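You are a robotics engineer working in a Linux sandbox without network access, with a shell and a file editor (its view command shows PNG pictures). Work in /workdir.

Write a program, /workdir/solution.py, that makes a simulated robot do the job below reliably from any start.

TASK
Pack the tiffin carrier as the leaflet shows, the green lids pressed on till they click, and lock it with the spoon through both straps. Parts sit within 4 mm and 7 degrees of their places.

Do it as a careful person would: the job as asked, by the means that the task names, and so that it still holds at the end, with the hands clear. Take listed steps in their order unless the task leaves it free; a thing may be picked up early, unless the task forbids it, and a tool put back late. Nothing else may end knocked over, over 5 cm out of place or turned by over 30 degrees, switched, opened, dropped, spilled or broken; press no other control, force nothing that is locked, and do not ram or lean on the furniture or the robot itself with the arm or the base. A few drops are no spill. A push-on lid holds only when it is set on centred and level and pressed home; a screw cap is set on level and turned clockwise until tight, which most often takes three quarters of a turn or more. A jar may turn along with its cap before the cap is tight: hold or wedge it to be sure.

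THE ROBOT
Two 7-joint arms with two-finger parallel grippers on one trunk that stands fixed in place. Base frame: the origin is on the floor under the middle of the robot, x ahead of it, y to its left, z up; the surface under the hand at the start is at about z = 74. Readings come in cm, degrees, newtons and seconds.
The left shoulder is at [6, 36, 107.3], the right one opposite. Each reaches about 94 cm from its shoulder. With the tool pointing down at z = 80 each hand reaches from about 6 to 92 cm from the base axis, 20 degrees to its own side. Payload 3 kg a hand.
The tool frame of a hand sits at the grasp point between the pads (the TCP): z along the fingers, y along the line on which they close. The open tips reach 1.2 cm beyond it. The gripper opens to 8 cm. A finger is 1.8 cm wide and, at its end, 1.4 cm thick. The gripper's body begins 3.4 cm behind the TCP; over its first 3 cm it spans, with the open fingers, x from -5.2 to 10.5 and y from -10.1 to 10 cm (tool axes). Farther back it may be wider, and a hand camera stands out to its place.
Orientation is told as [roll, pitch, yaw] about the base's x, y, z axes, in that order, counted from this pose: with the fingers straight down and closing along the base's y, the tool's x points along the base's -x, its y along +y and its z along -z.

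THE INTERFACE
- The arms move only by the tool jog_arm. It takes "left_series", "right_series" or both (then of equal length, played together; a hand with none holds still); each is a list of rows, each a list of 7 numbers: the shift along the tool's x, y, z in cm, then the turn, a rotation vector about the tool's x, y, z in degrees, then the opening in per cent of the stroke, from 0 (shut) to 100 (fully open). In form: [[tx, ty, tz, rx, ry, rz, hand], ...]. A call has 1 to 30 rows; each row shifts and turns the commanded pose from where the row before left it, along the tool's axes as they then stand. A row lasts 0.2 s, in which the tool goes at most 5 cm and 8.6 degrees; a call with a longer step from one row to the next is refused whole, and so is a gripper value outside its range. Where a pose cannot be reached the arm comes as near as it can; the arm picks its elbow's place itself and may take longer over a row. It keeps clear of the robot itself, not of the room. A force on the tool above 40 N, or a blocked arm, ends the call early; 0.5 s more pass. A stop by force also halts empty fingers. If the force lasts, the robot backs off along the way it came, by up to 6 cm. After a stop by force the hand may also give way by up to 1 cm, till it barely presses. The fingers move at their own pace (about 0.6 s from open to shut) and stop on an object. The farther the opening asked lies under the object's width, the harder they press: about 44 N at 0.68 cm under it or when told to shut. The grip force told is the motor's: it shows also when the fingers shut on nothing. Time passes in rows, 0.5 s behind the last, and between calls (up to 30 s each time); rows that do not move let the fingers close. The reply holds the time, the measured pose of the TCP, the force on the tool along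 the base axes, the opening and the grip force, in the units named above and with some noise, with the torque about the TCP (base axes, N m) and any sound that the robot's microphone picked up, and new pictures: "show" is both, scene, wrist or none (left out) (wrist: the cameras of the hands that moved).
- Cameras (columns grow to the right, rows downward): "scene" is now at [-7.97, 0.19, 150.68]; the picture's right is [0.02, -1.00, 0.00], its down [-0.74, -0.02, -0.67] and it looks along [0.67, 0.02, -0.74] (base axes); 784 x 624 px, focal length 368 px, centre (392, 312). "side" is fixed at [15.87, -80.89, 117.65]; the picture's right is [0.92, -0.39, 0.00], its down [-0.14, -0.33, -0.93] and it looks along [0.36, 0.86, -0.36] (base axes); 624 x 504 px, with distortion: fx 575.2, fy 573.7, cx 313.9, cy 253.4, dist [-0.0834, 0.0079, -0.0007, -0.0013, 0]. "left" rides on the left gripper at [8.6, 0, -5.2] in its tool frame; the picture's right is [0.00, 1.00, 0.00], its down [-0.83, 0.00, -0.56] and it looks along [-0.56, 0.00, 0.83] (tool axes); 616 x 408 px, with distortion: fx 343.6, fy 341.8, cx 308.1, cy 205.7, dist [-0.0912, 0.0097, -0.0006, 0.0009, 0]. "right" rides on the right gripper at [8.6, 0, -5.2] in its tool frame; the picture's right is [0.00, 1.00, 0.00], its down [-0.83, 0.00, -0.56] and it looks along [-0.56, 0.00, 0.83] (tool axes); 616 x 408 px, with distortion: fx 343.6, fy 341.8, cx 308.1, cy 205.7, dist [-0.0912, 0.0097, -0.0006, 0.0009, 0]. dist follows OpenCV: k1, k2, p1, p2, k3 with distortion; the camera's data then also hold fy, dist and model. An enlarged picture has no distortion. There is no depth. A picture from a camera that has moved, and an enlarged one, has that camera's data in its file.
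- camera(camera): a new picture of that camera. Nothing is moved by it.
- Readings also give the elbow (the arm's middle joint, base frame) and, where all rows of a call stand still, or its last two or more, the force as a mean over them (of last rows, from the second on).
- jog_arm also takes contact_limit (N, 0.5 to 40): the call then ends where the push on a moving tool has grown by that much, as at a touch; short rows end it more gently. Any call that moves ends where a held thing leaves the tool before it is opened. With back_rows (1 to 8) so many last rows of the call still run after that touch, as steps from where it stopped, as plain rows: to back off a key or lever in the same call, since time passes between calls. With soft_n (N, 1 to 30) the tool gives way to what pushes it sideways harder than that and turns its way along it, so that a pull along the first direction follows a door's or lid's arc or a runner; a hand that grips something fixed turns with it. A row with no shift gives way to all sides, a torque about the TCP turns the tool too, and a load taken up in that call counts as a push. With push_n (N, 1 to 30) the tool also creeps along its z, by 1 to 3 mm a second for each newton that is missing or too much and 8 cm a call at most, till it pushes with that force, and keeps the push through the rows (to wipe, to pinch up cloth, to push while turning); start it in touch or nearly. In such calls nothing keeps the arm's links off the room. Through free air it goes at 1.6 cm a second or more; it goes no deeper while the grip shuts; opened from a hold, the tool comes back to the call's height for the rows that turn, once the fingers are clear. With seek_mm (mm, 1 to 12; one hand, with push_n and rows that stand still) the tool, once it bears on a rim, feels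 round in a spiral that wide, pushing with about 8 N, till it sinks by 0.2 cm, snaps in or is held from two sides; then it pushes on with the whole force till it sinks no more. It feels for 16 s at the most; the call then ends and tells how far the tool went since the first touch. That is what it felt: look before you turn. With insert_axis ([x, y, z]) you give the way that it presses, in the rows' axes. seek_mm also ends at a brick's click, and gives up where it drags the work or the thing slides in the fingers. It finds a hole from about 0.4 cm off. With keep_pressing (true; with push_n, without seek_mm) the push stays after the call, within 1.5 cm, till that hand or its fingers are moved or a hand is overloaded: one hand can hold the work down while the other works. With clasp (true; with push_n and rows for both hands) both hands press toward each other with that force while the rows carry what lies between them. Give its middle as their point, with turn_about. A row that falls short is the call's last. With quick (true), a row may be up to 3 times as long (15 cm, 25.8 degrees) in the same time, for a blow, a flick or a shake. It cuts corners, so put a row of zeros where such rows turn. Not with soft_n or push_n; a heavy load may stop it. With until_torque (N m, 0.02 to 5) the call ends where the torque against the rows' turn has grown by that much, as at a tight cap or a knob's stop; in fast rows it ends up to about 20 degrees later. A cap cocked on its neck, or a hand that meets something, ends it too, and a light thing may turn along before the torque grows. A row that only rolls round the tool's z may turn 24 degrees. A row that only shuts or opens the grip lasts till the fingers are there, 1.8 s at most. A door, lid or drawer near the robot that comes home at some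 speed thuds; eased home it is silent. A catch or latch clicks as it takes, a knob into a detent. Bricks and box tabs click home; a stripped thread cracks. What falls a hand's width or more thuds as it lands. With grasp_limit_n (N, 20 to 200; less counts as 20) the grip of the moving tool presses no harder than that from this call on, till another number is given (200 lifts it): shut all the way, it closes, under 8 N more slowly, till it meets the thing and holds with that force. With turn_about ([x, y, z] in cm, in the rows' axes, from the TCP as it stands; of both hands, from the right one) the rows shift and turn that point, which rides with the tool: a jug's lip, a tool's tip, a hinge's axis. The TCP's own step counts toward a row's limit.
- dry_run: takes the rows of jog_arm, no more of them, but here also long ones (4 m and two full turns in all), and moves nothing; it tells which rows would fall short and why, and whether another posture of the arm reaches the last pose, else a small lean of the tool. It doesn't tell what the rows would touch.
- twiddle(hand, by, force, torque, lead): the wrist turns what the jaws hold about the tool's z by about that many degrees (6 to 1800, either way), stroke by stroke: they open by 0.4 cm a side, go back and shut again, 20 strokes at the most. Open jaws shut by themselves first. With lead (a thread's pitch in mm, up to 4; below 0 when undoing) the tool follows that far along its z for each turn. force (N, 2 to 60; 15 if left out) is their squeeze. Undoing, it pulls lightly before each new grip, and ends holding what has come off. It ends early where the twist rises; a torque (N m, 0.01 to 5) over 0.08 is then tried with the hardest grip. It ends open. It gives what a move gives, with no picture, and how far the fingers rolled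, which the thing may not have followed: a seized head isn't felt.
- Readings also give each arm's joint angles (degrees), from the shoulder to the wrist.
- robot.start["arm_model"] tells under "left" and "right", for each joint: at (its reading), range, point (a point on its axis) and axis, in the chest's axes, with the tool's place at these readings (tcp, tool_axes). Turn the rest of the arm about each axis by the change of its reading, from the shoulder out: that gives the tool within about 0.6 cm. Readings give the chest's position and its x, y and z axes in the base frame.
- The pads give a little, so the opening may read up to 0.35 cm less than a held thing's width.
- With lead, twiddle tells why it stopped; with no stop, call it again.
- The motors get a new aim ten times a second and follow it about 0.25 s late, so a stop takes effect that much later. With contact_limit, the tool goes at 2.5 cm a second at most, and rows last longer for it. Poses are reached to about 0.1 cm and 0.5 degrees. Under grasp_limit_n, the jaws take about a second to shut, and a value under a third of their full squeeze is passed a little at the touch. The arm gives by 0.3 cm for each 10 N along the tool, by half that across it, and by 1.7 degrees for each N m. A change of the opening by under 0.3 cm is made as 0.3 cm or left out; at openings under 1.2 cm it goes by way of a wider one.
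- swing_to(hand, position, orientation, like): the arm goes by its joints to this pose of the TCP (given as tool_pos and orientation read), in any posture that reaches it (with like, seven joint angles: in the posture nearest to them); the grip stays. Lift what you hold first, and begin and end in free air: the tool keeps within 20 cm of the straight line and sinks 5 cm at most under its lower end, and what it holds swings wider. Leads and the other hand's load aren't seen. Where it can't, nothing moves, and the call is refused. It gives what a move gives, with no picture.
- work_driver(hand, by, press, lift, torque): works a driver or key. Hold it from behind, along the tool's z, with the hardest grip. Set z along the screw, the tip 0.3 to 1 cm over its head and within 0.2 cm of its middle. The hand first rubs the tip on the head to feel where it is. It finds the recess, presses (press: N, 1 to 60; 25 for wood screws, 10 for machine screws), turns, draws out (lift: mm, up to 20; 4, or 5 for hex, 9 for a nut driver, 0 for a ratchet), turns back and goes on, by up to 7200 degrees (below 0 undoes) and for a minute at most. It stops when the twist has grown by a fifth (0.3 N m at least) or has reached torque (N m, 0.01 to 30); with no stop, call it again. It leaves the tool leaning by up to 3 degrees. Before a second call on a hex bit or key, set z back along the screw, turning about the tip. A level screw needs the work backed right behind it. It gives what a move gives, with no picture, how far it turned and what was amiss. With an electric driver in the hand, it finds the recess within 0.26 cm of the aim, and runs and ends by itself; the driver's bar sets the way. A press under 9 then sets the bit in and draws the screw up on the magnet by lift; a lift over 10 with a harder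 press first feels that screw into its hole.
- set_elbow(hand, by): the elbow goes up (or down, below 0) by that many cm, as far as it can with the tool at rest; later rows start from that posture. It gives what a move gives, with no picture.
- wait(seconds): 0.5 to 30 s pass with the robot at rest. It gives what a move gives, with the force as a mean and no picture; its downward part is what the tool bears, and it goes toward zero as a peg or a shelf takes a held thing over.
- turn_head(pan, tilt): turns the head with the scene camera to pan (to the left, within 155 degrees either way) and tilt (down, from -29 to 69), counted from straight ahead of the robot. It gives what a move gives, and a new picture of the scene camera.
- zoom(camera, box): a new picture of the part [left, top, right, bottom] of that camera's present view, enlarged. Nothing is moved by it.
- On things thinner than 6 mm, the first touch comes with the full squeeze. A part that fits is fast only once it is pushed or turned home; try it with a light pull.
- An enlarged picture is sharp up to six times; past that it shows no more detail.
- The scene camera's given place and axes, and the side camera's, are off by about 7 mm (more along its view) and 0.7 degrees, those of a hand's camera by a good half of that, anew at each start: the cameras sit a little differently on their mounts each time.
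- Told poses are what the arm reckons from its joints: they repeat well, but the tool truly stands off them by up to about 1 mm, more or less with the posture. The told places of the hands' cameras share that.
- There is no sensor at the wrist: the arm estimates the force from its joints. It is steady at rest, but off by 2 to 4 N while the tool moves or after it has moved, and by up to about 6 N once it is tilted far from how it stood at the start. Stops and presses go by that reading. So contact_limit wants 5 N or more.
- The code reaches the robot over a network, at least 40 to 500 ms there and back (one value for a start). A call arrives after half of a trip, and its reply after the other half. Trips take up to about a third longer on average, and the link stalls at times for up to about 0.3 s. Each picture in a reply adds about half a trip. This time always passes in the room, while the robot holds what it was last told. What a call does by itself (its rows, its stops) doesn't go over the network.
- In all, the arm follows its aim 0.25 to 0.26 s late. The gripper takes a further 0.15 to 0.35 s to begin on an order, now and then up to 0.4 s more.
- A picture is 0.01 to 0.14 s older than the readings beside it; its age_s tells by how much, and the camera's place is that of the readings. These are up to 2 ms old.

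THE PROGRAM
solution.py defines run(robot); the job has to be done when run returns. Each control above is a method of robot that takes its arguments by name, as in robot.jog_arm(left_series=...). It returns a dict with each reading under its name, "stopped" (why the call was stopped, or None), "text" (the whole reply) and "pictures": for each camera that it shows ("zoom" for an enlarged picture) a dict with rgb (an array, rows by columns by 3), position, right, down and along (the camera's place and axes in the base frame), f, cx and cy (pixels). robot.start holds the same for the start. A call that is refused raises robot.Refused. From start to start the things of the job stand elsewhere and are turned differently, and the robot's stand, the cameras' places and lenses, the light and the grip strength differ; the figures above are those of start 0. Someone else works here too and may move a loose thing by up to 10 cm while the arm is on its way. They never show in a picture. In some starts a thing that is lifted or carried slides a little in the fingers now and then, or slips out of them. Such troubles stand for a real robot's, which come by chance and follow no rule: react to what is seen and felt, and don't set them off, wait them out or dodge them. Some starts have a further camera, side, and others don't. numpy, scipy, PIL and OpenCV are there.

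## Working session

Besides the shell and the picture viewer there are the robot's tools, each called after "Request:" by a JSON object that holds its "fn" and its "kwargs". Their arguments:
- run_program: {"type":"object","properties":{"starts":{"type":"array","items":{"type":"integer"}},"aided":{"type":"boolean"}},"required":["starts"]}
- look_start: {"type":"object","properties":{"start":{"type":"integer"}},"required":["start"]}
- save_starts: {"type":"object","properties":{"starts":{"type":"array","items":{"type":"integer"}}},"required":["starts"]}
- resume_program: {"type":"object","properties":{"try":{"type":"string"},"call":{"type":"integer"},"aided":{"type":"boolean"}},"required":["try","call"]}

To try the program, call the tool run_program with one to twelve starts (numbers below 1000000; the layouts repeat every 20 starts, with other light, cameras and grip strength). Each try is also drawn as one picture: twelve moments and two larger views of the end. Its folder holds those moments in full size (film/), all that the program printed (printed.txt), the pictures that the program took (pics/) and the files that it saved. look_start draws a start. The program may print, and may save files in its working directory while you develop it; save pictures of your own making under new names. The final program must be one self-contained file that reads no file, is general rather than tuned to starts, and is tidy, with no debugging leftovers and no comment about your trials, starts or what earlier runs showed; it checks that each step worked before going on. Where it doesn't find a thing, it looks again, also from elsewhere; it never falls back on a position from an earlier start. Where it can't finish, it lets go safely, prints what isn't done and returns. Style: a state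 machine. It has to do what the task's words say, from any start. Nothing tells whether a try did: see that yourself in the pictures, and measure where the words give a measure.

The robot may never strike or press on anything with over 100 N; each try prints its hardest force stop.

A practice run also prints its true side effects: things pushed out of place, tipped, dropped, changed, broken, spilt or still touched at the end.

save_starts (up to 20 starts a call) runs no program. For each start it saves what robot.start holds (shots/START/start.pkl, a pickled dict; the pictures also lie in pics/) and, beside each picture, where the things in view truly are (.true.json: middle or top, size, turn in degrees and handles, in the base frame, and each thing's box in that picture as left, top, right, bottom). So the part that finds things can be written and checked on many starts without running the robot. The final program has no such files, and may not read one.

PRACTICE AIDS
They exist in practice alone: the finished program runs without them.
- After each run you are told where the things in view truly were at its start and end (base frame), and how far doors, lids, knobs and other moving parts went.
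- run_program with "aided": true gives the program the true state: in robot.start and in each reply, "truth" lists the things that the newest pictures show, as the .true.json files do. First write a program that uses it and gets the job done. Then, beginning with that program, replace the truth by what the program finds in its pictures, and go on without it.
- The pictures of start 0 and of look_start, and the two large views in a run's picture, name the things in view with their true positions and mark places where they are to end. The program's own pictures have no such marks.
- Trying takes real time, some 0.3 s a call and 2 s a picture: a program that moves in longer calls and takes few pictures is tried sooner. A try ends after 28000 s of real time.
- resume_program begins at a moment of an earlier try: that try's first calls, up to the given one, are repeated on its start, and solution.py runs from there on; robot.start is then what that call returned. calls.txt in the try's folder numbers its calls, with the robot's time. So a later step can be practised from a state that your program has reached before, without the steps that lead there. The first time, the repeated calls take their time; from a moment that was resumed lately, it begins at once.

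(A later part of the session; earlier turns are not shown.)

View /workdir/runs/002_start0/pics/002_zoom.png

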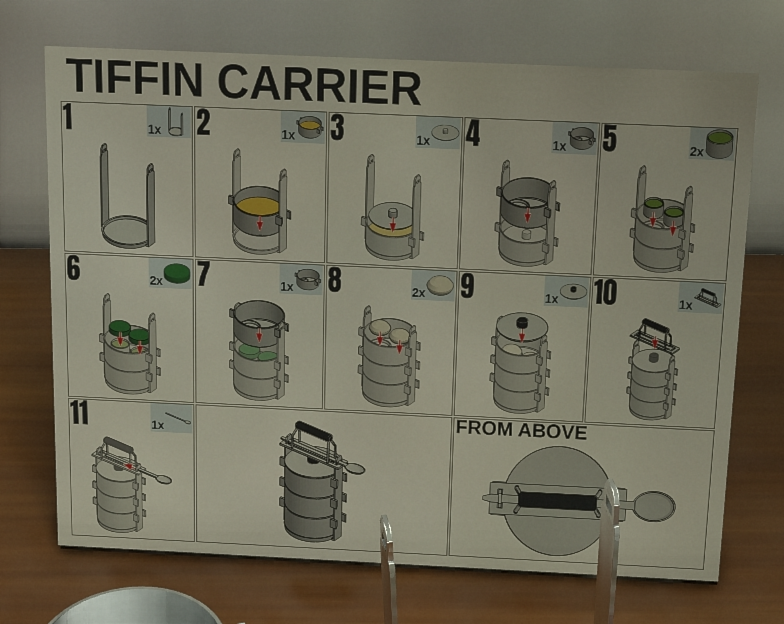

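View /workdir/runs/002_start0/pics/003_zoom.png

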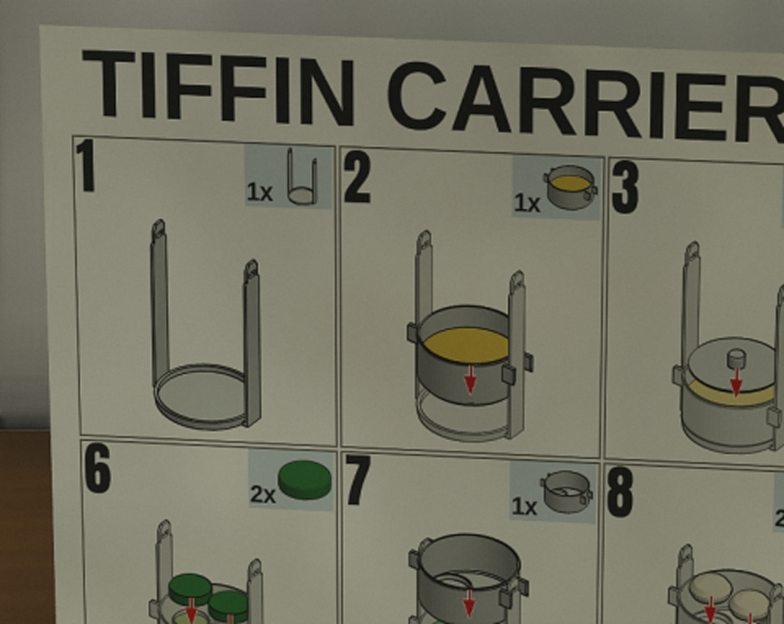

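View /workdir/runs/002_start0/pics/007_zoom.png

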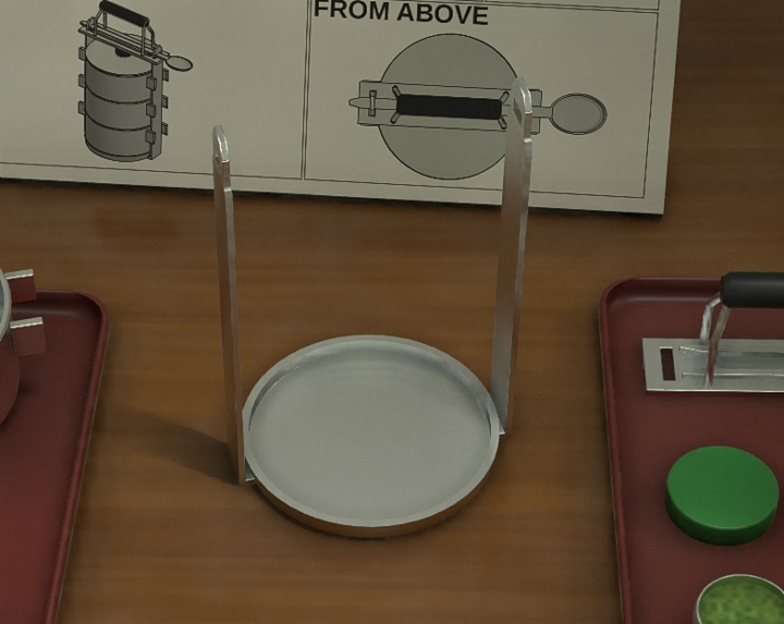

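View /workdir/runs/002_start0/pics/009_zoom.png

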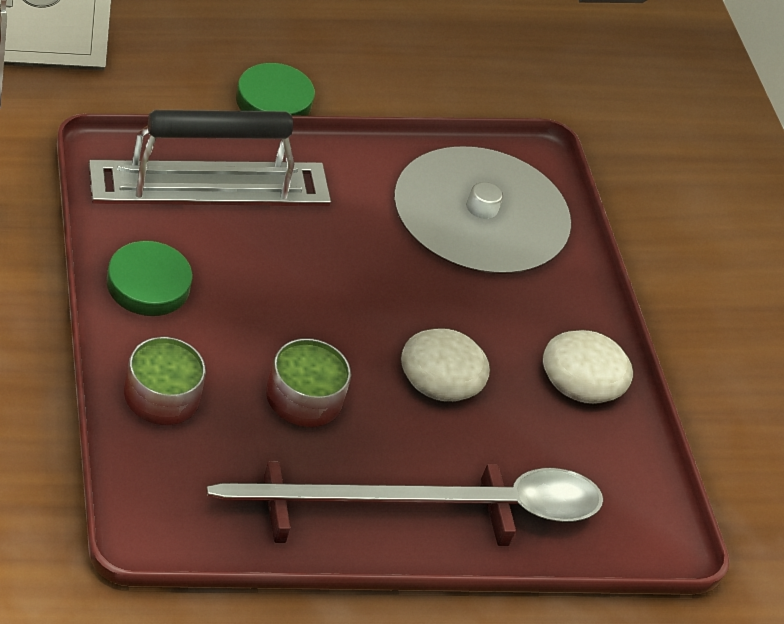

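View /workdir/runs/002_start0/pics/010_zoom.png

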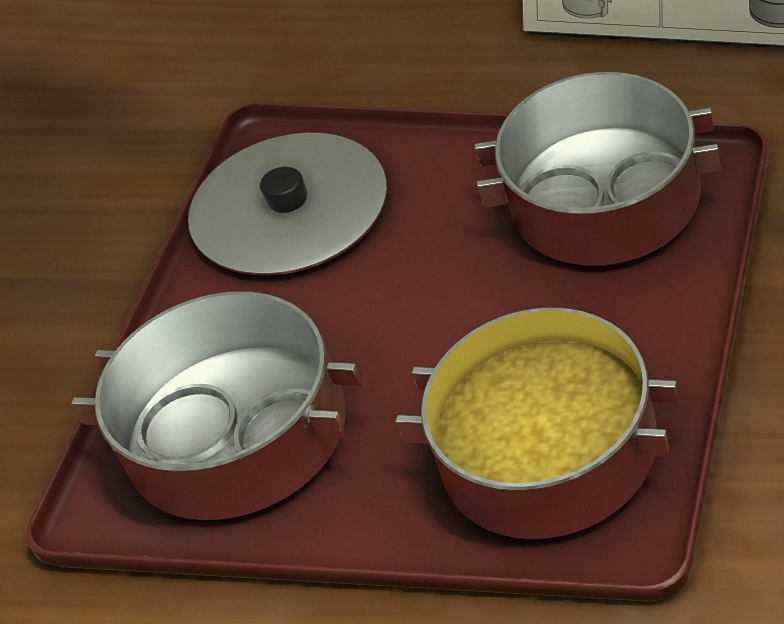

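View /workdir/runs/002_start0/pics/011_zoom.png

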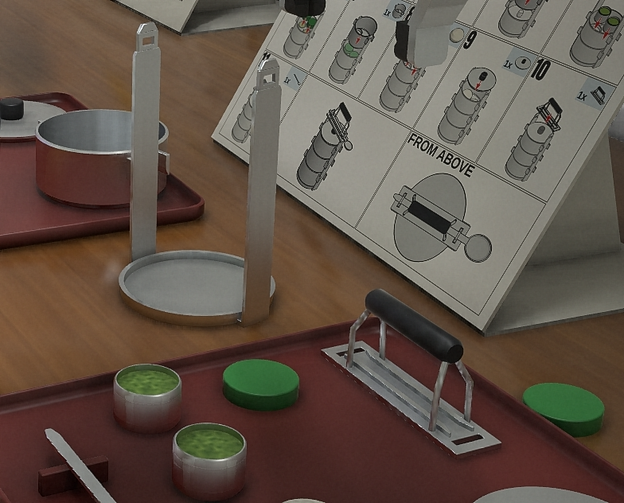

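```bash
cd /workdir; mkdir -p dev view; cat > dev/mont.py <<'E'
import cv2, numpy as np, sys
def mont(files, out, cols=4, crop=None, scale=1.0, labels=None):
    ims=[]
    for i,f in enumerate(files):
        im=cv2.imread(f) if isinstance(f,str) else f
        if crop: im=im[crop[1]:crop[3],crop[0]:crop[2]]
        im=cv2.resize(im,None,fx=scale,fy=scale,interpolation=cv2.INTER_AREA if scale<1 else cv2.INTER_CUBIC)
        im=im.copy()
        cv2.putText(im,str(labels[i] if labels else i),(3,16),cv2.FONT_HERSHEY_SIMPLEX,.5,(0,255,255),1)
        ims.append(im)
    h=max(i.shape[0] for i in ims); w=max(i.shape[1] for i in ims)
    rows=(len(ims)+cols-1)//cols
    M=np.zeros((rows*h,cols*w,3),np.uint8)
    for k,im in enumerate(ims):
        M[k//cols*h:k//cols*h+im.shape[0],k%cols*w:k%cols*w+im.shape[1]]=im
    cv2.imwrite(out,M)
if __name__=='__main__':
    out=sys.argv[1]; cols=int(sys.argv[2]); scale=float(sys.argv[3])
    mont(sys.argv[4:],out,cols,None,scale,[f.split('/')[-1] for f in sys.argv[4:]])
E
python3 - <<'E'
import sys; sys.path.insert(0,'dev')
from mont import mont
mont([f'shots/{i}/pics/000_scene.png' for i in range(20)],'view/all.png',4,(150,150,650,440),0.9)
import json
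for i in range(20):
    t=json.load(open(f'shots/{i}/pics/000_scene.true.json'))['things']
    import pickle,os
    s=pickle.load(open(f'shots/{i}/start.pkl','rb'))
    print(i, list(s['pictures']), s['left_tool_pos'], s['right_tool_pos'], s['chest position'], s['head pan, tilt'], s['pictures']['scene']['f'])
    print('   '+'; '.join(f"{x['name'].split()[-1]} {x['centre'][0]:.0f},{x['centre'][1]:.0f},{x['yaw']:.0f}" + (f" z{x['foot_top_z'][0]}" if 'frame' in x['name'] else '') for x in t))
E
```

```text
0 ['scene', 'right', 'left', 'side'] [63.79, 25.04, 106.35] [54.34, -27.27, 101.75] [0.01, -0.01, 107.3] [1.3, 48.0] 368.0
   frame 62,0,105 z74.0; tin 46,21,-93; plate 64,-34,-90; tin 47,38,-93; tin 64,21,-77; lid 63,39,-175; handle 66,-19,-90; spoon 43,-26,-90; pot 50,-15,-90; idli 52,-30,-90; pot 50,-22,-90; idli 52,-37,-90; lid 58,-15,-90; lid 74,-24,-95; tray 55,-26,-90; tray 54,29,-93
1 ['scene', 'right', 'left', 'side'] [50.98, 13.13, 103.77] [59.8, -35.86, 105.81] [0.01, 0.0, 107.3] [-8.4, 56.8] 365.2
   frame 55,-3,-175 z74.0; tin 43,14,-89; plate 59,-40,-90; tin 43,31,-89; tin 59,15,-89; lid 58,31,-89; handle 61,-24,-90; spoon 38,-31,-90; pot 45,-20,-90; idli 47,-35,-90; pot 72,-34,140; idli 47,-42,-90; lid 53,-20,-90; lid 53,-30,-113; tray 51,23,-89; tray 50,-31,-90
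2 ['scene', 'right', 'left', 'side'] [59.68, 18.44, 102.46] [44.81, -30.58, 107.07] [0.0, -0.01, 107.29] [-4.9, 50.4] 306.2
   frame 55,-4,79 z74.0; tin 46,16,-95; plate 63,-39,-89; tin 47,32,-95; tin 61,15,-95; lid 60,33,98; handle 64,-24,-89; spoon 42,-31,-89; pot 49,-20,-89; idli 51,-35,-89; pot 55,-27,32; idli 51,-42,-89; lid 57,-20,-89; lid 75,-31,60; tray 54,24,-95; tray 54,-31,-89
3 ['scene', 'right', 'left', 'side'] [56.13, -3.77, 108.13] [45.67, -44.15, 107.86] [-0.01, 0.0, 107.31] [-10.0, 51.6] 344.6
   frame 50,-18,94 z74.0; tin 36,2,-93; plate 54,-54,-90; tin 37,19,-93; tin 52,2,-93; lid 53,18,-93; handle 57,-40,-103; spoon 33,-46,-90; pot 40,-35,-90; idli 44,-51,-179; pot 40,-42,-90; idli 42,-57,-90; lid 48,-35,-90; lid 49,-43,-70; tray 45,-46,-90; leaflet 74,-21,-86
4 ['scene', 'right', 'left', 'side'] [61.7, 21.61, 104.46] [44.75, -28.57, 101.22] [0.02, -0.01, 107.29] [4.5, 46.2] 292.2
   frame 68,1,-91 z74.0; tin 51,20,-93; plate 69,-35,-92; tin 52,36,-93; tin 67,18,-21; lid 70,37,-168; handle 72,-20,71; spoon 49,-25,-92; pot 56,-14,-92; idli 59,-29,-83; pot 56,-22,-92; idli 57,-37,-92; lid 64,-15,-92; lid 64,-22,-92; tray 59,28,-93; tray 60,-26,-92
5 ['scene', 'right', 'left', 'side'] [40.87, 3.35, 109.52] [45.49, -45.85, 105.77] [0.0, 0.01, 107.31] [-10.5, 51.7] 314.3
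   frame 47,-15,135 z74.0; tin 42,4,-90; plate 59,-50,-90; tin 42,20,-90; tin 58,4,-90; lid 59,23,2; handle 61,-34,-90; spoon 38,-41,-90; pot 45,-30,-90; idli 47,-45,-90; pot 45,-37,-90; idli 47,-52,-90; lid 53,-30,-90; lid 55,-39,171; tray 50,-41,-90; tray 50,12,-90
6 ['scene', 'right', 'left', 'side'] [40.86, 4.01, 110.24] [48.56, -33.24, 103.03] [-0.01, -0.0, 107.31] [-4.9, 51.3] 377.3
   frame 54,-11,19 z74.0; tin 37,10,-93; plate 54,-44,-90; tin 38,26,-93; tin 53,9,-93; lid 54,26,-93; handle 56,-29,-90; spoon 33,-36,-90; pot 40,-25,-90; idli 42,-40,-90; pot 40,-32,-90; idli 42,-47,-90; lid 48,-25,-90; lid 48,-32,-90; tray 45,-36,-90; tray 46,18,-93
7 ['scene', 'right', 'left', 'side'] [51.21, 14.99, 107.05] [56.8, -35.14, 101.52] [0.0, -0.0, 107.29] [-2.8, 46.9] 360.0
   frame 64,-4,-7 z74.0; tin 52,17,-94; plate 68,-39,-94; tin 52,34,-94; tin 67,14,-67; lid 68,33,-94; handle 70,-24,-94; spoon 48,-29,-94; pot 55,-18,-94; idli 82,-38,1; pot 56,-30,25; idli 55,-41,-94; lid 63,-19,-94; lid 62,-26,-94; tray 59,-30,-94; tray 60,25,-94
8 ['scene', 'right', 'left', 'side'] [55.95, 13.79, 103.41] [46.77, -33.89, 106.43] [-0.0, -0.0, 107.3] [-1.4, 45.8] 296.1
   frame 62,-6,21 z74.0; tin 52,14,-92; plate 69,-44,-90; tin 53,30,-92; tin 68,13,-92; lid 69,28,6; handle 71,-29,-90; spoon 48,-36,-90; pot 55,-25,-90; idli 57,-40,-90; pot 81,-41,10; idli 57,-47,-90; lid 63,-25,-90; lid 63,-32,-90; tray 60,22,-92; tray 60,-36,-90
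9 ['scene', 'right', 'left', 'side'] [65.2, 16.7, 107.42] [58.43, -30.59, 100.97] [-0.01, 0.02, 107.33] [-2.7, 47.4] 292.7
   frame 63,-2,2 z74.0; tin 46,17,-85; plate 64,-40,-90; tin 45,33,-85; tin 62,18,-85; lid 63,34,22; handle 66,-24,-90; spoon 43,-31,-90; pot 50,-20,-90; idli 76,-33,-121; pot 50,-27,-90; idli 52,-42,-90; lid 58,-20,-90; lid 58,-27,-90; tray 55,-31,-90; tray 53,26,-85
10 ['scene', 'right', 'left', 'side'] [57.28, 14.84, 110.26] [53.09, -34.56, 102.68] [0.01, 0.0, 107.29] [-3.9, 57.8] 356.7
   frame 50,-4,-108 z74.0; tin 37,14,-90; plate 54,-40,-90; tin 37,30,-90; tin 52,17,-94; lid 53,33,110; handle 56,-24,-90; spoon 33,-31,-90; pot 40,-20,-90; idli 42,-35,-90; pot 40,-26,-171; idli 42,-42,-90; lid 48,-20,-90; lid 48,-27,-90; tray 45,-31,-90; tray 45,22,-90
11 ['scene', 'right', 'left', 'side'] [53.98, 17.55, 108.42] [59.46, -35.2, 106.23] [-0.01, 0.0, 107.29] [3.1, 49.2] 295.6
   frame 63,-3,-162 z74.0; tin 47,14,-90; plate 65,-39,-150; tin 47,30,-90; tin 63,14,-90; lid 60,33,-2; handle 66,-24,-90; spoon 43,-31,-90; pot 50,-20,-90; idli 50,-35,11; pot 50,-27,-90; idli 52,-42,-90; lid 58,-20,-90; lid 58,-27,-90; tray 55,-31,-90; tray 55,22,-90
12 ['scene', 'right', 'left', 'side'] [59.15, 11.05, 106.38] [51.23, -42.3, 103.7] [-0.03, -0.0, 107.3] [-7.8, 49.8] 335.2
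   frame 55,-10,99 z74.0; tin 44,9,-95; plate 64,-44,-90; tin 46,26,-95; tin 60,8,-95; lid 64,26,141; handle 66,-29,-90; spoon 43,-36,-90; pot 50,-25,-90; idli 52,-40,-90; pot 50,-32,-90; idli 52,-47,-90; lid 58,-25,-90; lid 58,-32,-90; tray 55,-36,-90; tray 53,17,-95
13 ['scene', 'right', 'left', 'side'] [40.86, 3.74, 110.36] [47.32, -37.99, 107.64] [0.01, -0.0, 107.3] [-5.4, 49.5] 402.6
   frame 53,-12,-96 z74.0; tin 43,4,-90; plate 59,-44,-90; tin 43,21,-90; tin 58,4,-90; lid 59,21,-90; handle 61,-29,-90; spoon 38,-36,-90; pot 45,-25,-90; idli 49,-40,-50; pot 72,-37,-97; idli 47,-47,-90; lid 53,-25,-90; lid 55,-32,76; tray 50,-36,-90; tray 51,13,-90
14 ['scene', 'right', 'left', 'side'] [40.77, 4.7, 107.87] [42.88, -29.0, 109.1] [-0.02, -0.01, 107.29] [-6.7, 45.2] 324.6
   frame 68,-15,71 z74.0; tin 52,5,-93; plate 69,-50,-90; tin 53,22,-93; tin 66,2,85; lid 71,20,135; handle 71,-34,-90; spoon 48,-41,-90; pot 55,-30,-90; idli 81,-49,-67; pot 57,-40,115; idli 57,-52,-90; lid 63,-30,-90; lid 63,-37,-90; tray 61,13,-93; tray 60,-41,-90
15 ['scene', 'right', 'left', 'side'] [55.94, 19.93, 111.5] [50.68, -32.05, 109.05] [-0.01, -0.01, 107.29] [2.2, 44.8] 404.8
   frame 57,-3,-62 z74.0; tin 45,20,-98; plate 64,-40,-90; tin 47,36,-98; tin 60,17,-98; lid 63,34,-98; handle 66,-24,-90; spoon 43,-31,-90; pot 50,-20,-90; idli 74,-36,5; pot 50,-27,-90; idli 52,-42,-90; lid 58,-20,-90; lid 60,-30,85; tray 55,-31,-90; tray 54,27,-98
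16 ['scene', 'right', 'left', 'side'] [56.35, 14.56, 110.12] [45.15, -25.53, 111.45] [0.0, -0.01, 107.29] [2.5, 53.6] 314.1
   frame 45,-1,-86 z74.0; tin 35,20,-98; plate 54,-34,-90; tin 38,36,-98; tin 53,16,69; lid 53,34,-98; handle 56,-19,-90; spoon 33,-26,-90; pot 40,-15,-90; idli 42,-30,-90; pot 64,-34,-25; idli 42,-37,-90; lid 48,-15,-90; lid 48,-22,-90; tray 45,-26,-90; leaflet 74,-3,-89
17 ['scene', 'right', 'left', 'side'] [65.23, 1.49, 110.94] [44.96, -31.58, 101.39] [0.0, 0.0, 107.28] [-5.3, 51.0] 376.6
   frame 53,-12,4 z74.0; tin 41,5,-89; plate 58,-44,-114; tin 40,22,-89; tin 56,5,-89; lid 56,22,-89; handle 61,-29,-90; spoon 38,-36,-90; pot 45,-25,-90; idli 47,-40,-90; pot 45,-32,-90; idli 47,-47,-90; lid 53,-25,-90; lid 72,-39,-143; tray 50,-36,-90; leaflet 80,-12,-89
18 ['scene', 'right', 'left', 'side'] [54.98, 13.41, 104.44] [48.7, -37.92, 111.06] [0.01, -0.01, 107.31] [-3.9, 46.8] 397.5
   frame 68,-8,8 z74.0; tin 52,9,-90; plate 69,-44,-90; tin 52,25,-90; tin 67,9,-90; lid 65,25,94; handle 71,-29,-90; spoon 48,-36,-90; pot 55,-25,-90; idli 57,-40,-90; pot 55,-32,-90; idli 57,-47,-90; lid 63,-25,-90; lid 63,-32,-90; tray 60,17,-90; tray 60,-36,-90
19 ['scene', 'right', 'left', 'side'] [64.01, 17.53, 103.66] [51.07, -34.34, 111.55] [-0.0, 0.0, 107.29] [-1.7, 46.0] 306.8
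   frame 62,-2,-142 z74.0; tin 50,19,-95; plate 69,-37,174; tin 52,36,-95; tin 66,18,-95; lid 67,34,-95; handle 70,-22,-88; spoon 48,-30,-88; pot 55,-19,-88; idli 57,-29,59; pot 65,-27,-15; idli 57,-41,-88; lid 62,-18,-88; lid 81,-31,18; tray 58,27,-95; tray 60,-29,-88
```

View /workdir/view/all.png

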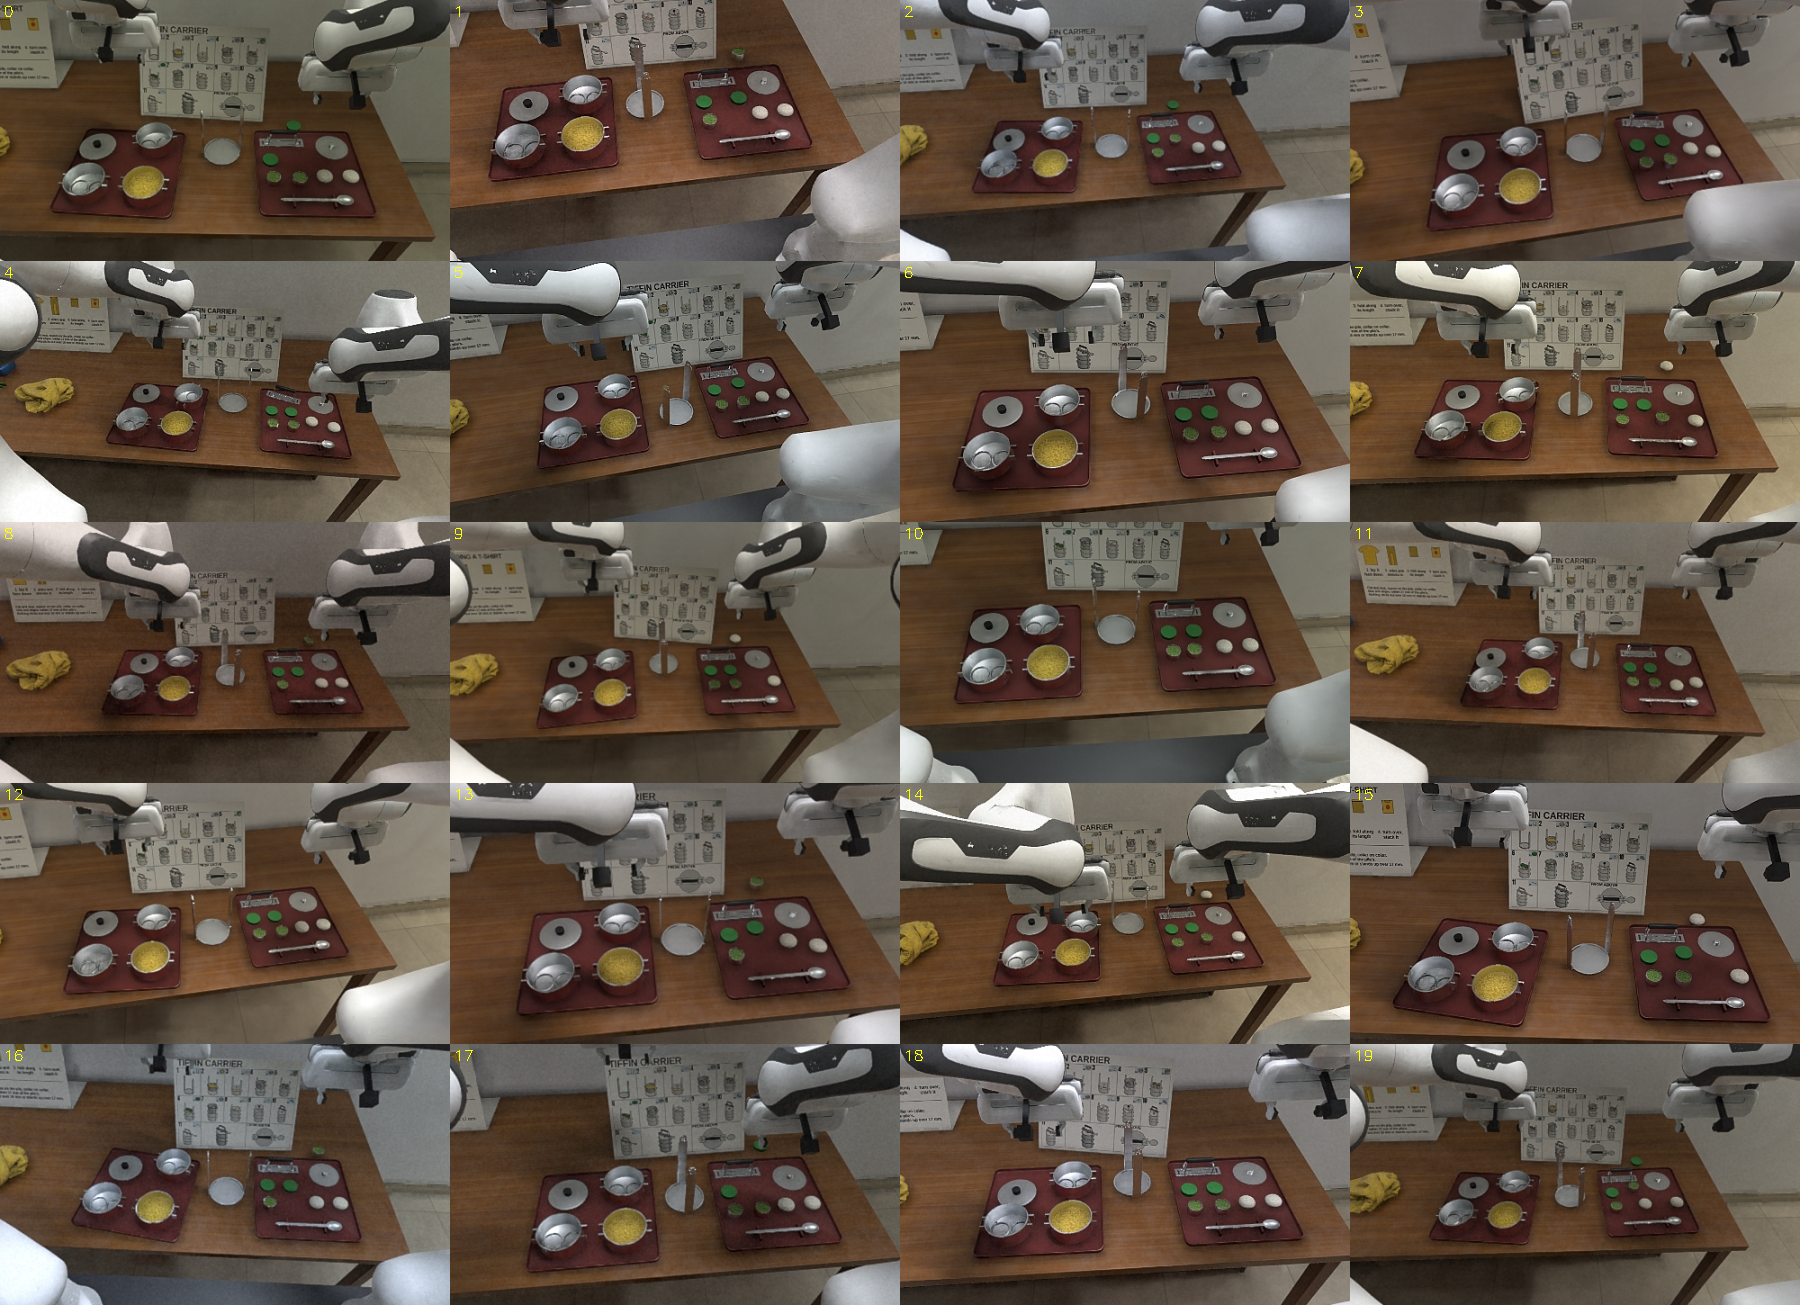

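```bash
cd /workdir; cat > dev/lib.py <<'E'
import numpy as np, cv2, pickle
from scipy.spatial.transform import Rotation as Rot
R0=np.diag([-1.,1,-1])
def rpy(r,p,y): return Rot.from_euler('xyz',[r,p,y],degrees=True).as_matrix()@R0
def ang(R): return Rot.from_matrix(R@R0).as_euler('xyz',degrees=True)
def rz(a): return Rot.from_euler('z',a,degrees=True).as_matrix()
CAMP=np.array([8.6,0,-5.2])
class B:
    def __init__(s,robot):
        s.r=robot; s.last=robot.start; s.g={h:robot.start[h+'_width']/8*100 for h in('left','right')}
        s.g={h:min(100,v) for h,v in s.g.items()}
        s.cmd={h:s.pose(h) for h in s.g}
    def pose(s,h): return np.array(s.last[h+'_tool_pos']),rpy(*s.last[h+'_orientation'])
    def rows(s,h,p,R,step=4.,turn=8.,g=None,frm=None):
        p0,Ra=frm or s.cmd[h]; p=np.array(p,float)
        rv=Rot.from_matrix(Ra.T@R).as_rotvec()
        n=max(1,int(np.ceil(max(np.linalg.norm(p-p0)/step,np.degrees(np.linalg.norm(rv))/turn))))
        out=[]; Rc=Ra
        for i in range(n):
            out.append([*map(float,Rc.T@((p-p0)/n)),*map(float,np.degrees(rv/n)),float(s.g[h] if g is None else g)])
            Rc=Rc@Rot.from_rotvec(rv/n).as_matrix()
        return out
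    def go(s,h,p,R=None,step=4.,turn=8.,g=None,rest=1,**k):
        if R is None: R=s.cmd[h][1]
        if g is not None: s.g[h]=g
        rows=s.rows(h,p,R,step,turn)+[[0,0,0,0,0,0,float(s.g[h])]]*rest
        for i in range(0,len(rows),30):
            s.last=s.r.jog_arm(**{h+'_series':rows[i:i+30]},**k)
            if s.last['stopped']: break
        s.cmd[h]=s.pose(h) if s.last['stopped'] else (np.array(p,float),R)
        pp,RR=s.pose(h)
        print(h,'go',np.round(p,2),np.round(ang(R),1),'->',np.round(pp-p,2),round(np.degrees(Rot.from_matrix(RR.T@R).magnitude()),2),'F',s.last[h+'_wrist_force'],'w',s.last[h+'_width'],'j',s.last[h+'_joint angles'],s.last['stopped'] or '')
        return s.last
    def grip(s,h,g,n=3,**k):
        s.g[h]=g; s.last=s.r.jog_arm(**{h+'_series':[[0,0,0,0,0,0,g]]*n},**k)
        print(h,'grip',g,s.last[h+'_width'],s.last[h+'_gripper_force'],s.last[h+'_wrist_force'],s.last['stopped'])
        return s.last
    def zoom(s,cam,box,name=None):
        r=s.r.zoom(camera=cam,box=[int(round(b)) for b in box]); P=r['pictures']['zoom']
        if name: pickle.dump(P,open(name+'.pkl','wb')); cv2.imwrite(name+'.png',P['rgb'][:,:,::-1])
        return P
    def cam(s,cam,name=None):
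        r=s.r.camera(camera=cam); P=r['pictures'][cam]
        if name: pickle.dump(P,open(name+'.pkl','wb')); cv2.imwrite(name+'.png',P['rgb'][:,:,::-1])
        return P
def proj(P,X):
    X=np.asarray(X,float)-P['position']
    x=X@np.array(P['right']); y=X@np.array(P['down']); z=X@np.array(P['along'])
    x=x/z;y=y/z
    if 'dist' in P:
        k1,k2,p1,p2,_=P['dist']; r2=x*x+y*y; d=1+k1*r2+k2*r2*r2
        x,y=x*d+2*p1*x*y+p2*(r2+2*x*x),y*d+p1*(r2+2*y*y)+2*p2*x*y
    return np.stack([P['f']*x+P['cx'],P.get('fy',P['f'])*y+P['cy']],-1)
def look_pose(target,dist,az,el):
    """hand pose whose camera looks at target from azimuth az (camera heading), el degrees down"""
    R=rz(az)@Rot.from_euler('y',el-55.84,degrees=True).as_matrix()@R0
    d=R@np.array([-.5615,0,.8275])
    return np.array(target)-d*dist-R@CAMP,R
E
cat > solution.py <<'E'
import sys,os
print(os.getcwd(), os.listdir('.'), os.path.exists('/workdir/dev/lib.py'))
sys.path.insert(0,'/workdir/dev')
from lib import *
def run(robot):
    b=B(robot); S=robot.start['pictures']['side']
    b.go('left',[50,45,110],rpy(0,0,0))
    p=np.array([45,-30,112.])
    az=np.degrees(np.arctan2(p[1]-S['position'][1],p[0]-S['position'][0]))
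    for k,(y,g) in enumerate([(az,100),(az-90,100),(az-180,20)]):
        b.go('right',p,rpy(0,0,y),g=g,rest=3)
        c=proj(S,p+[0,0,8])
        b.zoom('side',[c[0]-160,max(0,c[1]-130),c[0]+160,c[1]+130],f'g{k}')
        c=proj(S,p+[0,0,2])
        b.zoom('side',[c[0]-60,c[1]-50,c[0]+60,c[1]+50],f'f{k}')
    print(robot.dry_run(right_series=[[0,0,0,0,0,200,100]])['text'])
E
```

```text
(no output)
```

Request:
{"fn": "run_program", "kwargs": {"starts": [0]}}

```text
start 0: the program ran to its end; ended at 19 s after 11 calls; force stops 0; side effects: none; picture: runs/003_start0/film.png
truly, at the start (base frame, cm): tiffin carrier frame middle [61.7, 0.0, 83.3], turned 105.0 degrees; rice tin middle [46.0, 21.1, 77.0], turned -93.0 degrees; small inner plate middle [64.0, -34.5, 75.2], turned -90.0 degrees; empty tiffin tin middle [46.8, 37.5, 77.0], turned -93.0 degrees; empty tiffin tin middle [63.9, 20.8, 77.0], turned -77.0 degrees; tiffin lid middle [62.9, 39.1, 75.6], turned -175.0 degrees; tiffin handle middle [65.8, -18.9, 77.3], turned -90.0 degrees; long locking spoon middle [43.3, -25.8, 75.7], turned -90.0 degrees; chutney pot middle [50.3, -14.7, 75.7], turned -90.0 degrees; small white idli middle [51.8, -29.7, 75.5], turned -90.0 degrees; chutney pot middle [50.3, -22.2, 75.7], turned -90.0 degrees; small white idli middle [51.8, -37.2, 75.5], turned -90.0 degrees; green pot lid middle [58.1, -14.7, 74.9], turned -90.0 degrees; green pot lid middle [73.5, -23.9, 74.5], turned -95.0 degrees; lunch tray middle [54.8, -25.7, 74.9], turned -90.0 degrees; tin tray middle [54.2, 28.9, 74.7], turned -93.0 degrees
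truly, at the end (base frame, cm): tiffin carrier frame middle [61.7, 0.0, 83.3], turned 105.0 degrees; rice tin middle [46.0, 21.1, 77.0], turned -93.0 degrees; small inner plate middle [64.0, -34.5, 75.2], turned -90.0 degrees; empty tiffin tin middle [46.8, 37.5, 77.0], turned -93.0 degrees; empty tiffin tin middle [63.9, 20.8, 77.0], turned -77.0 degrees; tiffin lid middle [62.9, 39.1, 75.6], turned -175.0 degrees; tiffin handle middle [65.8, -18.9, 77.3], turned -90.0 degrees; long locking spoon middle [43.3, -25.8, 75.7], turned -90.0 degrees; chutney pot middle [50.3, -14.7, 75.7], turned -90.0 degrees; small white idli middle [51.8, -29.7, 75.5], turned -90.0 degrees; chutney pot middle [50.3, -22.2, 75.7], turned -90.0 degrees; small white idli middle [51.8, -37.2, 75.5], turned -90.0 degrees; green pot lid middle [58.1, -14.7, 74.9], turned -90.0 degrees; green pot lid middle [73.5, -23.9, 74.5], turned -95.0 degrees; lunch tray middle [54.8, -25.7, 74.9], turned -90.0 degrees; tin tray middle [54.2, 28.9, 74.7], turned -93.0 degrees
/workdir/runs/003_start0 ['.link', 'solution.py', 'printed.txt'] True
left go [ 50  45 110] [0. 0. 0.] -> [-0.03 -0.02  0.02] 0.14 F [-0.3, -0.4, -0.1] w 7.99 j [-4.0, -18.4, -7.0, 133.9, -2.4, 64.4, -9.5] 
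right go [ 45. -30. 112.] [ 0.   0.  60.2] -> [ 0.    0.01 -0.01] 0.22 F [0.2, -0.4, 0.3] w 7.99 j [12.7, -29.0, -3.4, 140.1, -1.8, 69.0, -49.9] 
right go [ 45. -30. 112.] [  0.    0.  -29.8] -> [ 0.   -0.01 -0.01] 0.1 F [-0.2, -1.0, 1.6] w 7.99 j [-4.1, -29.7, 11.2, 140.2, 6.0, 69.0, 33.3] 
right go [ 45. -30. 112.] [   0.     0.  -119.8] -> [ 0.   -0.02 -0.03] 0.3 F [-1.0, 0.5, 0.9] w 1.56 j [-21.6, -32.6, 26.1, 139.8, 14.4, 70.7, 115.5] 
right hand would fall short: row 1 (row 1: joint 2, 7 at its end (1 is at the shoulder); short by 0.1 cm and 149.0 degrees; another posture of the arm reaches the last pose)
```

```bash
cd /workdir; python3 - <<'E'
import sys; sys.path.insert(0,'dev')
from lib import *
from mont import mont
d='runs/003_start0/'
p=np.array([45,-30,112.])
ims=[]
for k,y in enumerate([60.2,-29.8,-119.8]):
  for n in 'gf':
    P=pickle.load(open(d+f'{n}{k}.pkl','rb')); im=P['rgb'][:,:,::-1].copy()
    R=rpy(0,0,y)
    ax=1 if k!=1 else 0
    st=2 if n=='g' else 1
    for a in range(-12,13,st):
        for z in range(-24,3,st):
            q=np.zeros(3); q[ax]=a; q[2]=z
            u=proj(P,p+R@q)
            cv2.circle(im,tuple(int(round(v)) for v in u),2 if (a==0 or z==0) else 1,(0,0,255) if (a==0 or z==0) else (255,0,0),-1)
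    ims.append(im)
mont([ims[i] for i in (0,2,4,1,3,5)],'view/a.png',3)
E
```

```text
(no output)
```

View /workdir/view/a.png

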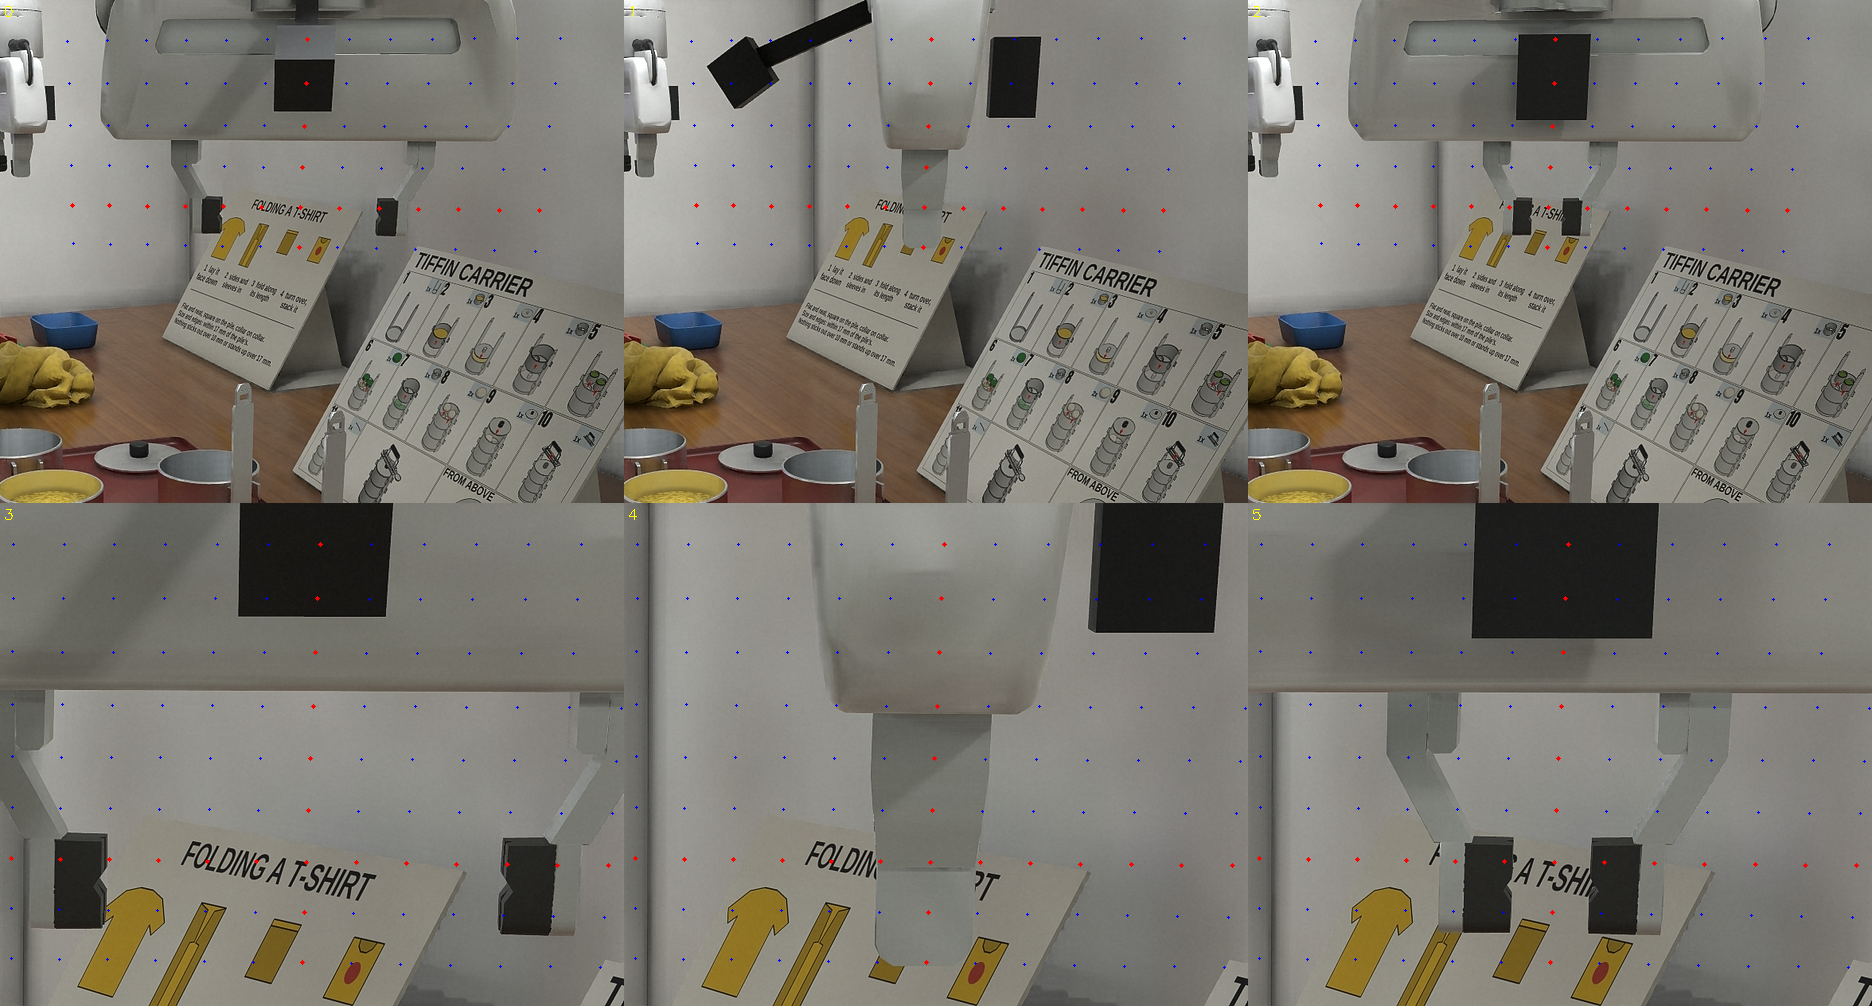

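```bash
cd /workdir; cat > solution.py <<'E'
import sys,os
sys.path.insert(0,'/workdir/dev')
from lib import *
def shot(b,h,name,t,dist,az,el,half):
    p,R=look_pose(t,dist,az,el)
    b.go(h,p,R,rest=4)
    w=343.6*half/dist
    b.zoom(h,[308-w,205-w*.6623,308+w,205+w*.6623],name)
def run(robot):
    b=B(robot); S=robot.start['pictures']['side']
    p=np.array([45,-30,95.])
    az=np.degrees(np.arctan2(p[1]-S['position'][1],p[0]-S['position'][0]))
    for k,(y,g) in enumerate([(az,100),(az-90,100)]):
        b.go('right',p,rpy(0,0,y),g=g,rest=3)
        c=proj(S,p+[0,0,12])
        b.zoom('side',[c[0]-160,max(0,c[1]-130),c[0]+160,c[1]+130],f'g{k}')
    shot(b,'left','tin_top',[46.8,37.5,77],24,0,90,10.5)
    shot(b,'left','tin_obl',[46.8,37.5,77],24,0,50,8.5)
    shot(b,'left','rice_top',[46,21.1,77],24,0,90,10.5)
    shot(b,'left','rice_obl',[46,21.1,77],26,0,35,8.5)
    shot(b,'left','lid_obl',[62.9,39.1,75.5],26,-30,40,7.5)
    b.go('left',[50,40,106],rpy(0,0,0))
    shot(b,'right','handle_top',[65.8,-18.9,76],22,0,85,8.5)
    shot(b,'right','handle_obl',[65.8,-18.9,77],24,0,40,8.5)
    shot(b,'right','handle_end',[65.8,-18.9,77],24,90,40,7.5)
    shot(b,'right','plate_obl',[64,-34.5,75],24,0,35,6.5)
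    shot(b,'right','spoon_top',[43.3,-25.8,75.7],24,0,90,11)
    shot(b,'right','spoon_obl',[43.3,-25.8,75.7],28,0,40,11)
    shot(b,'right','pot_obl',[54,-15,75.5],26,90,38,7.5)
    b.go('right',[50,-25,105],rpy(0,0,60))
    shot(b,'right','strap',[63.2,-5.7,91],20,105,15,3.5)
    b.cam('right','frame_side')
    b.go('right',[55,-22,105],rpy(0,0,60))
    shot(b,'right','frame_top',[61.7,0,76],33,15,85,12)
    b.cam('right','frame_top_full')
E
```

```text
(no output)
```

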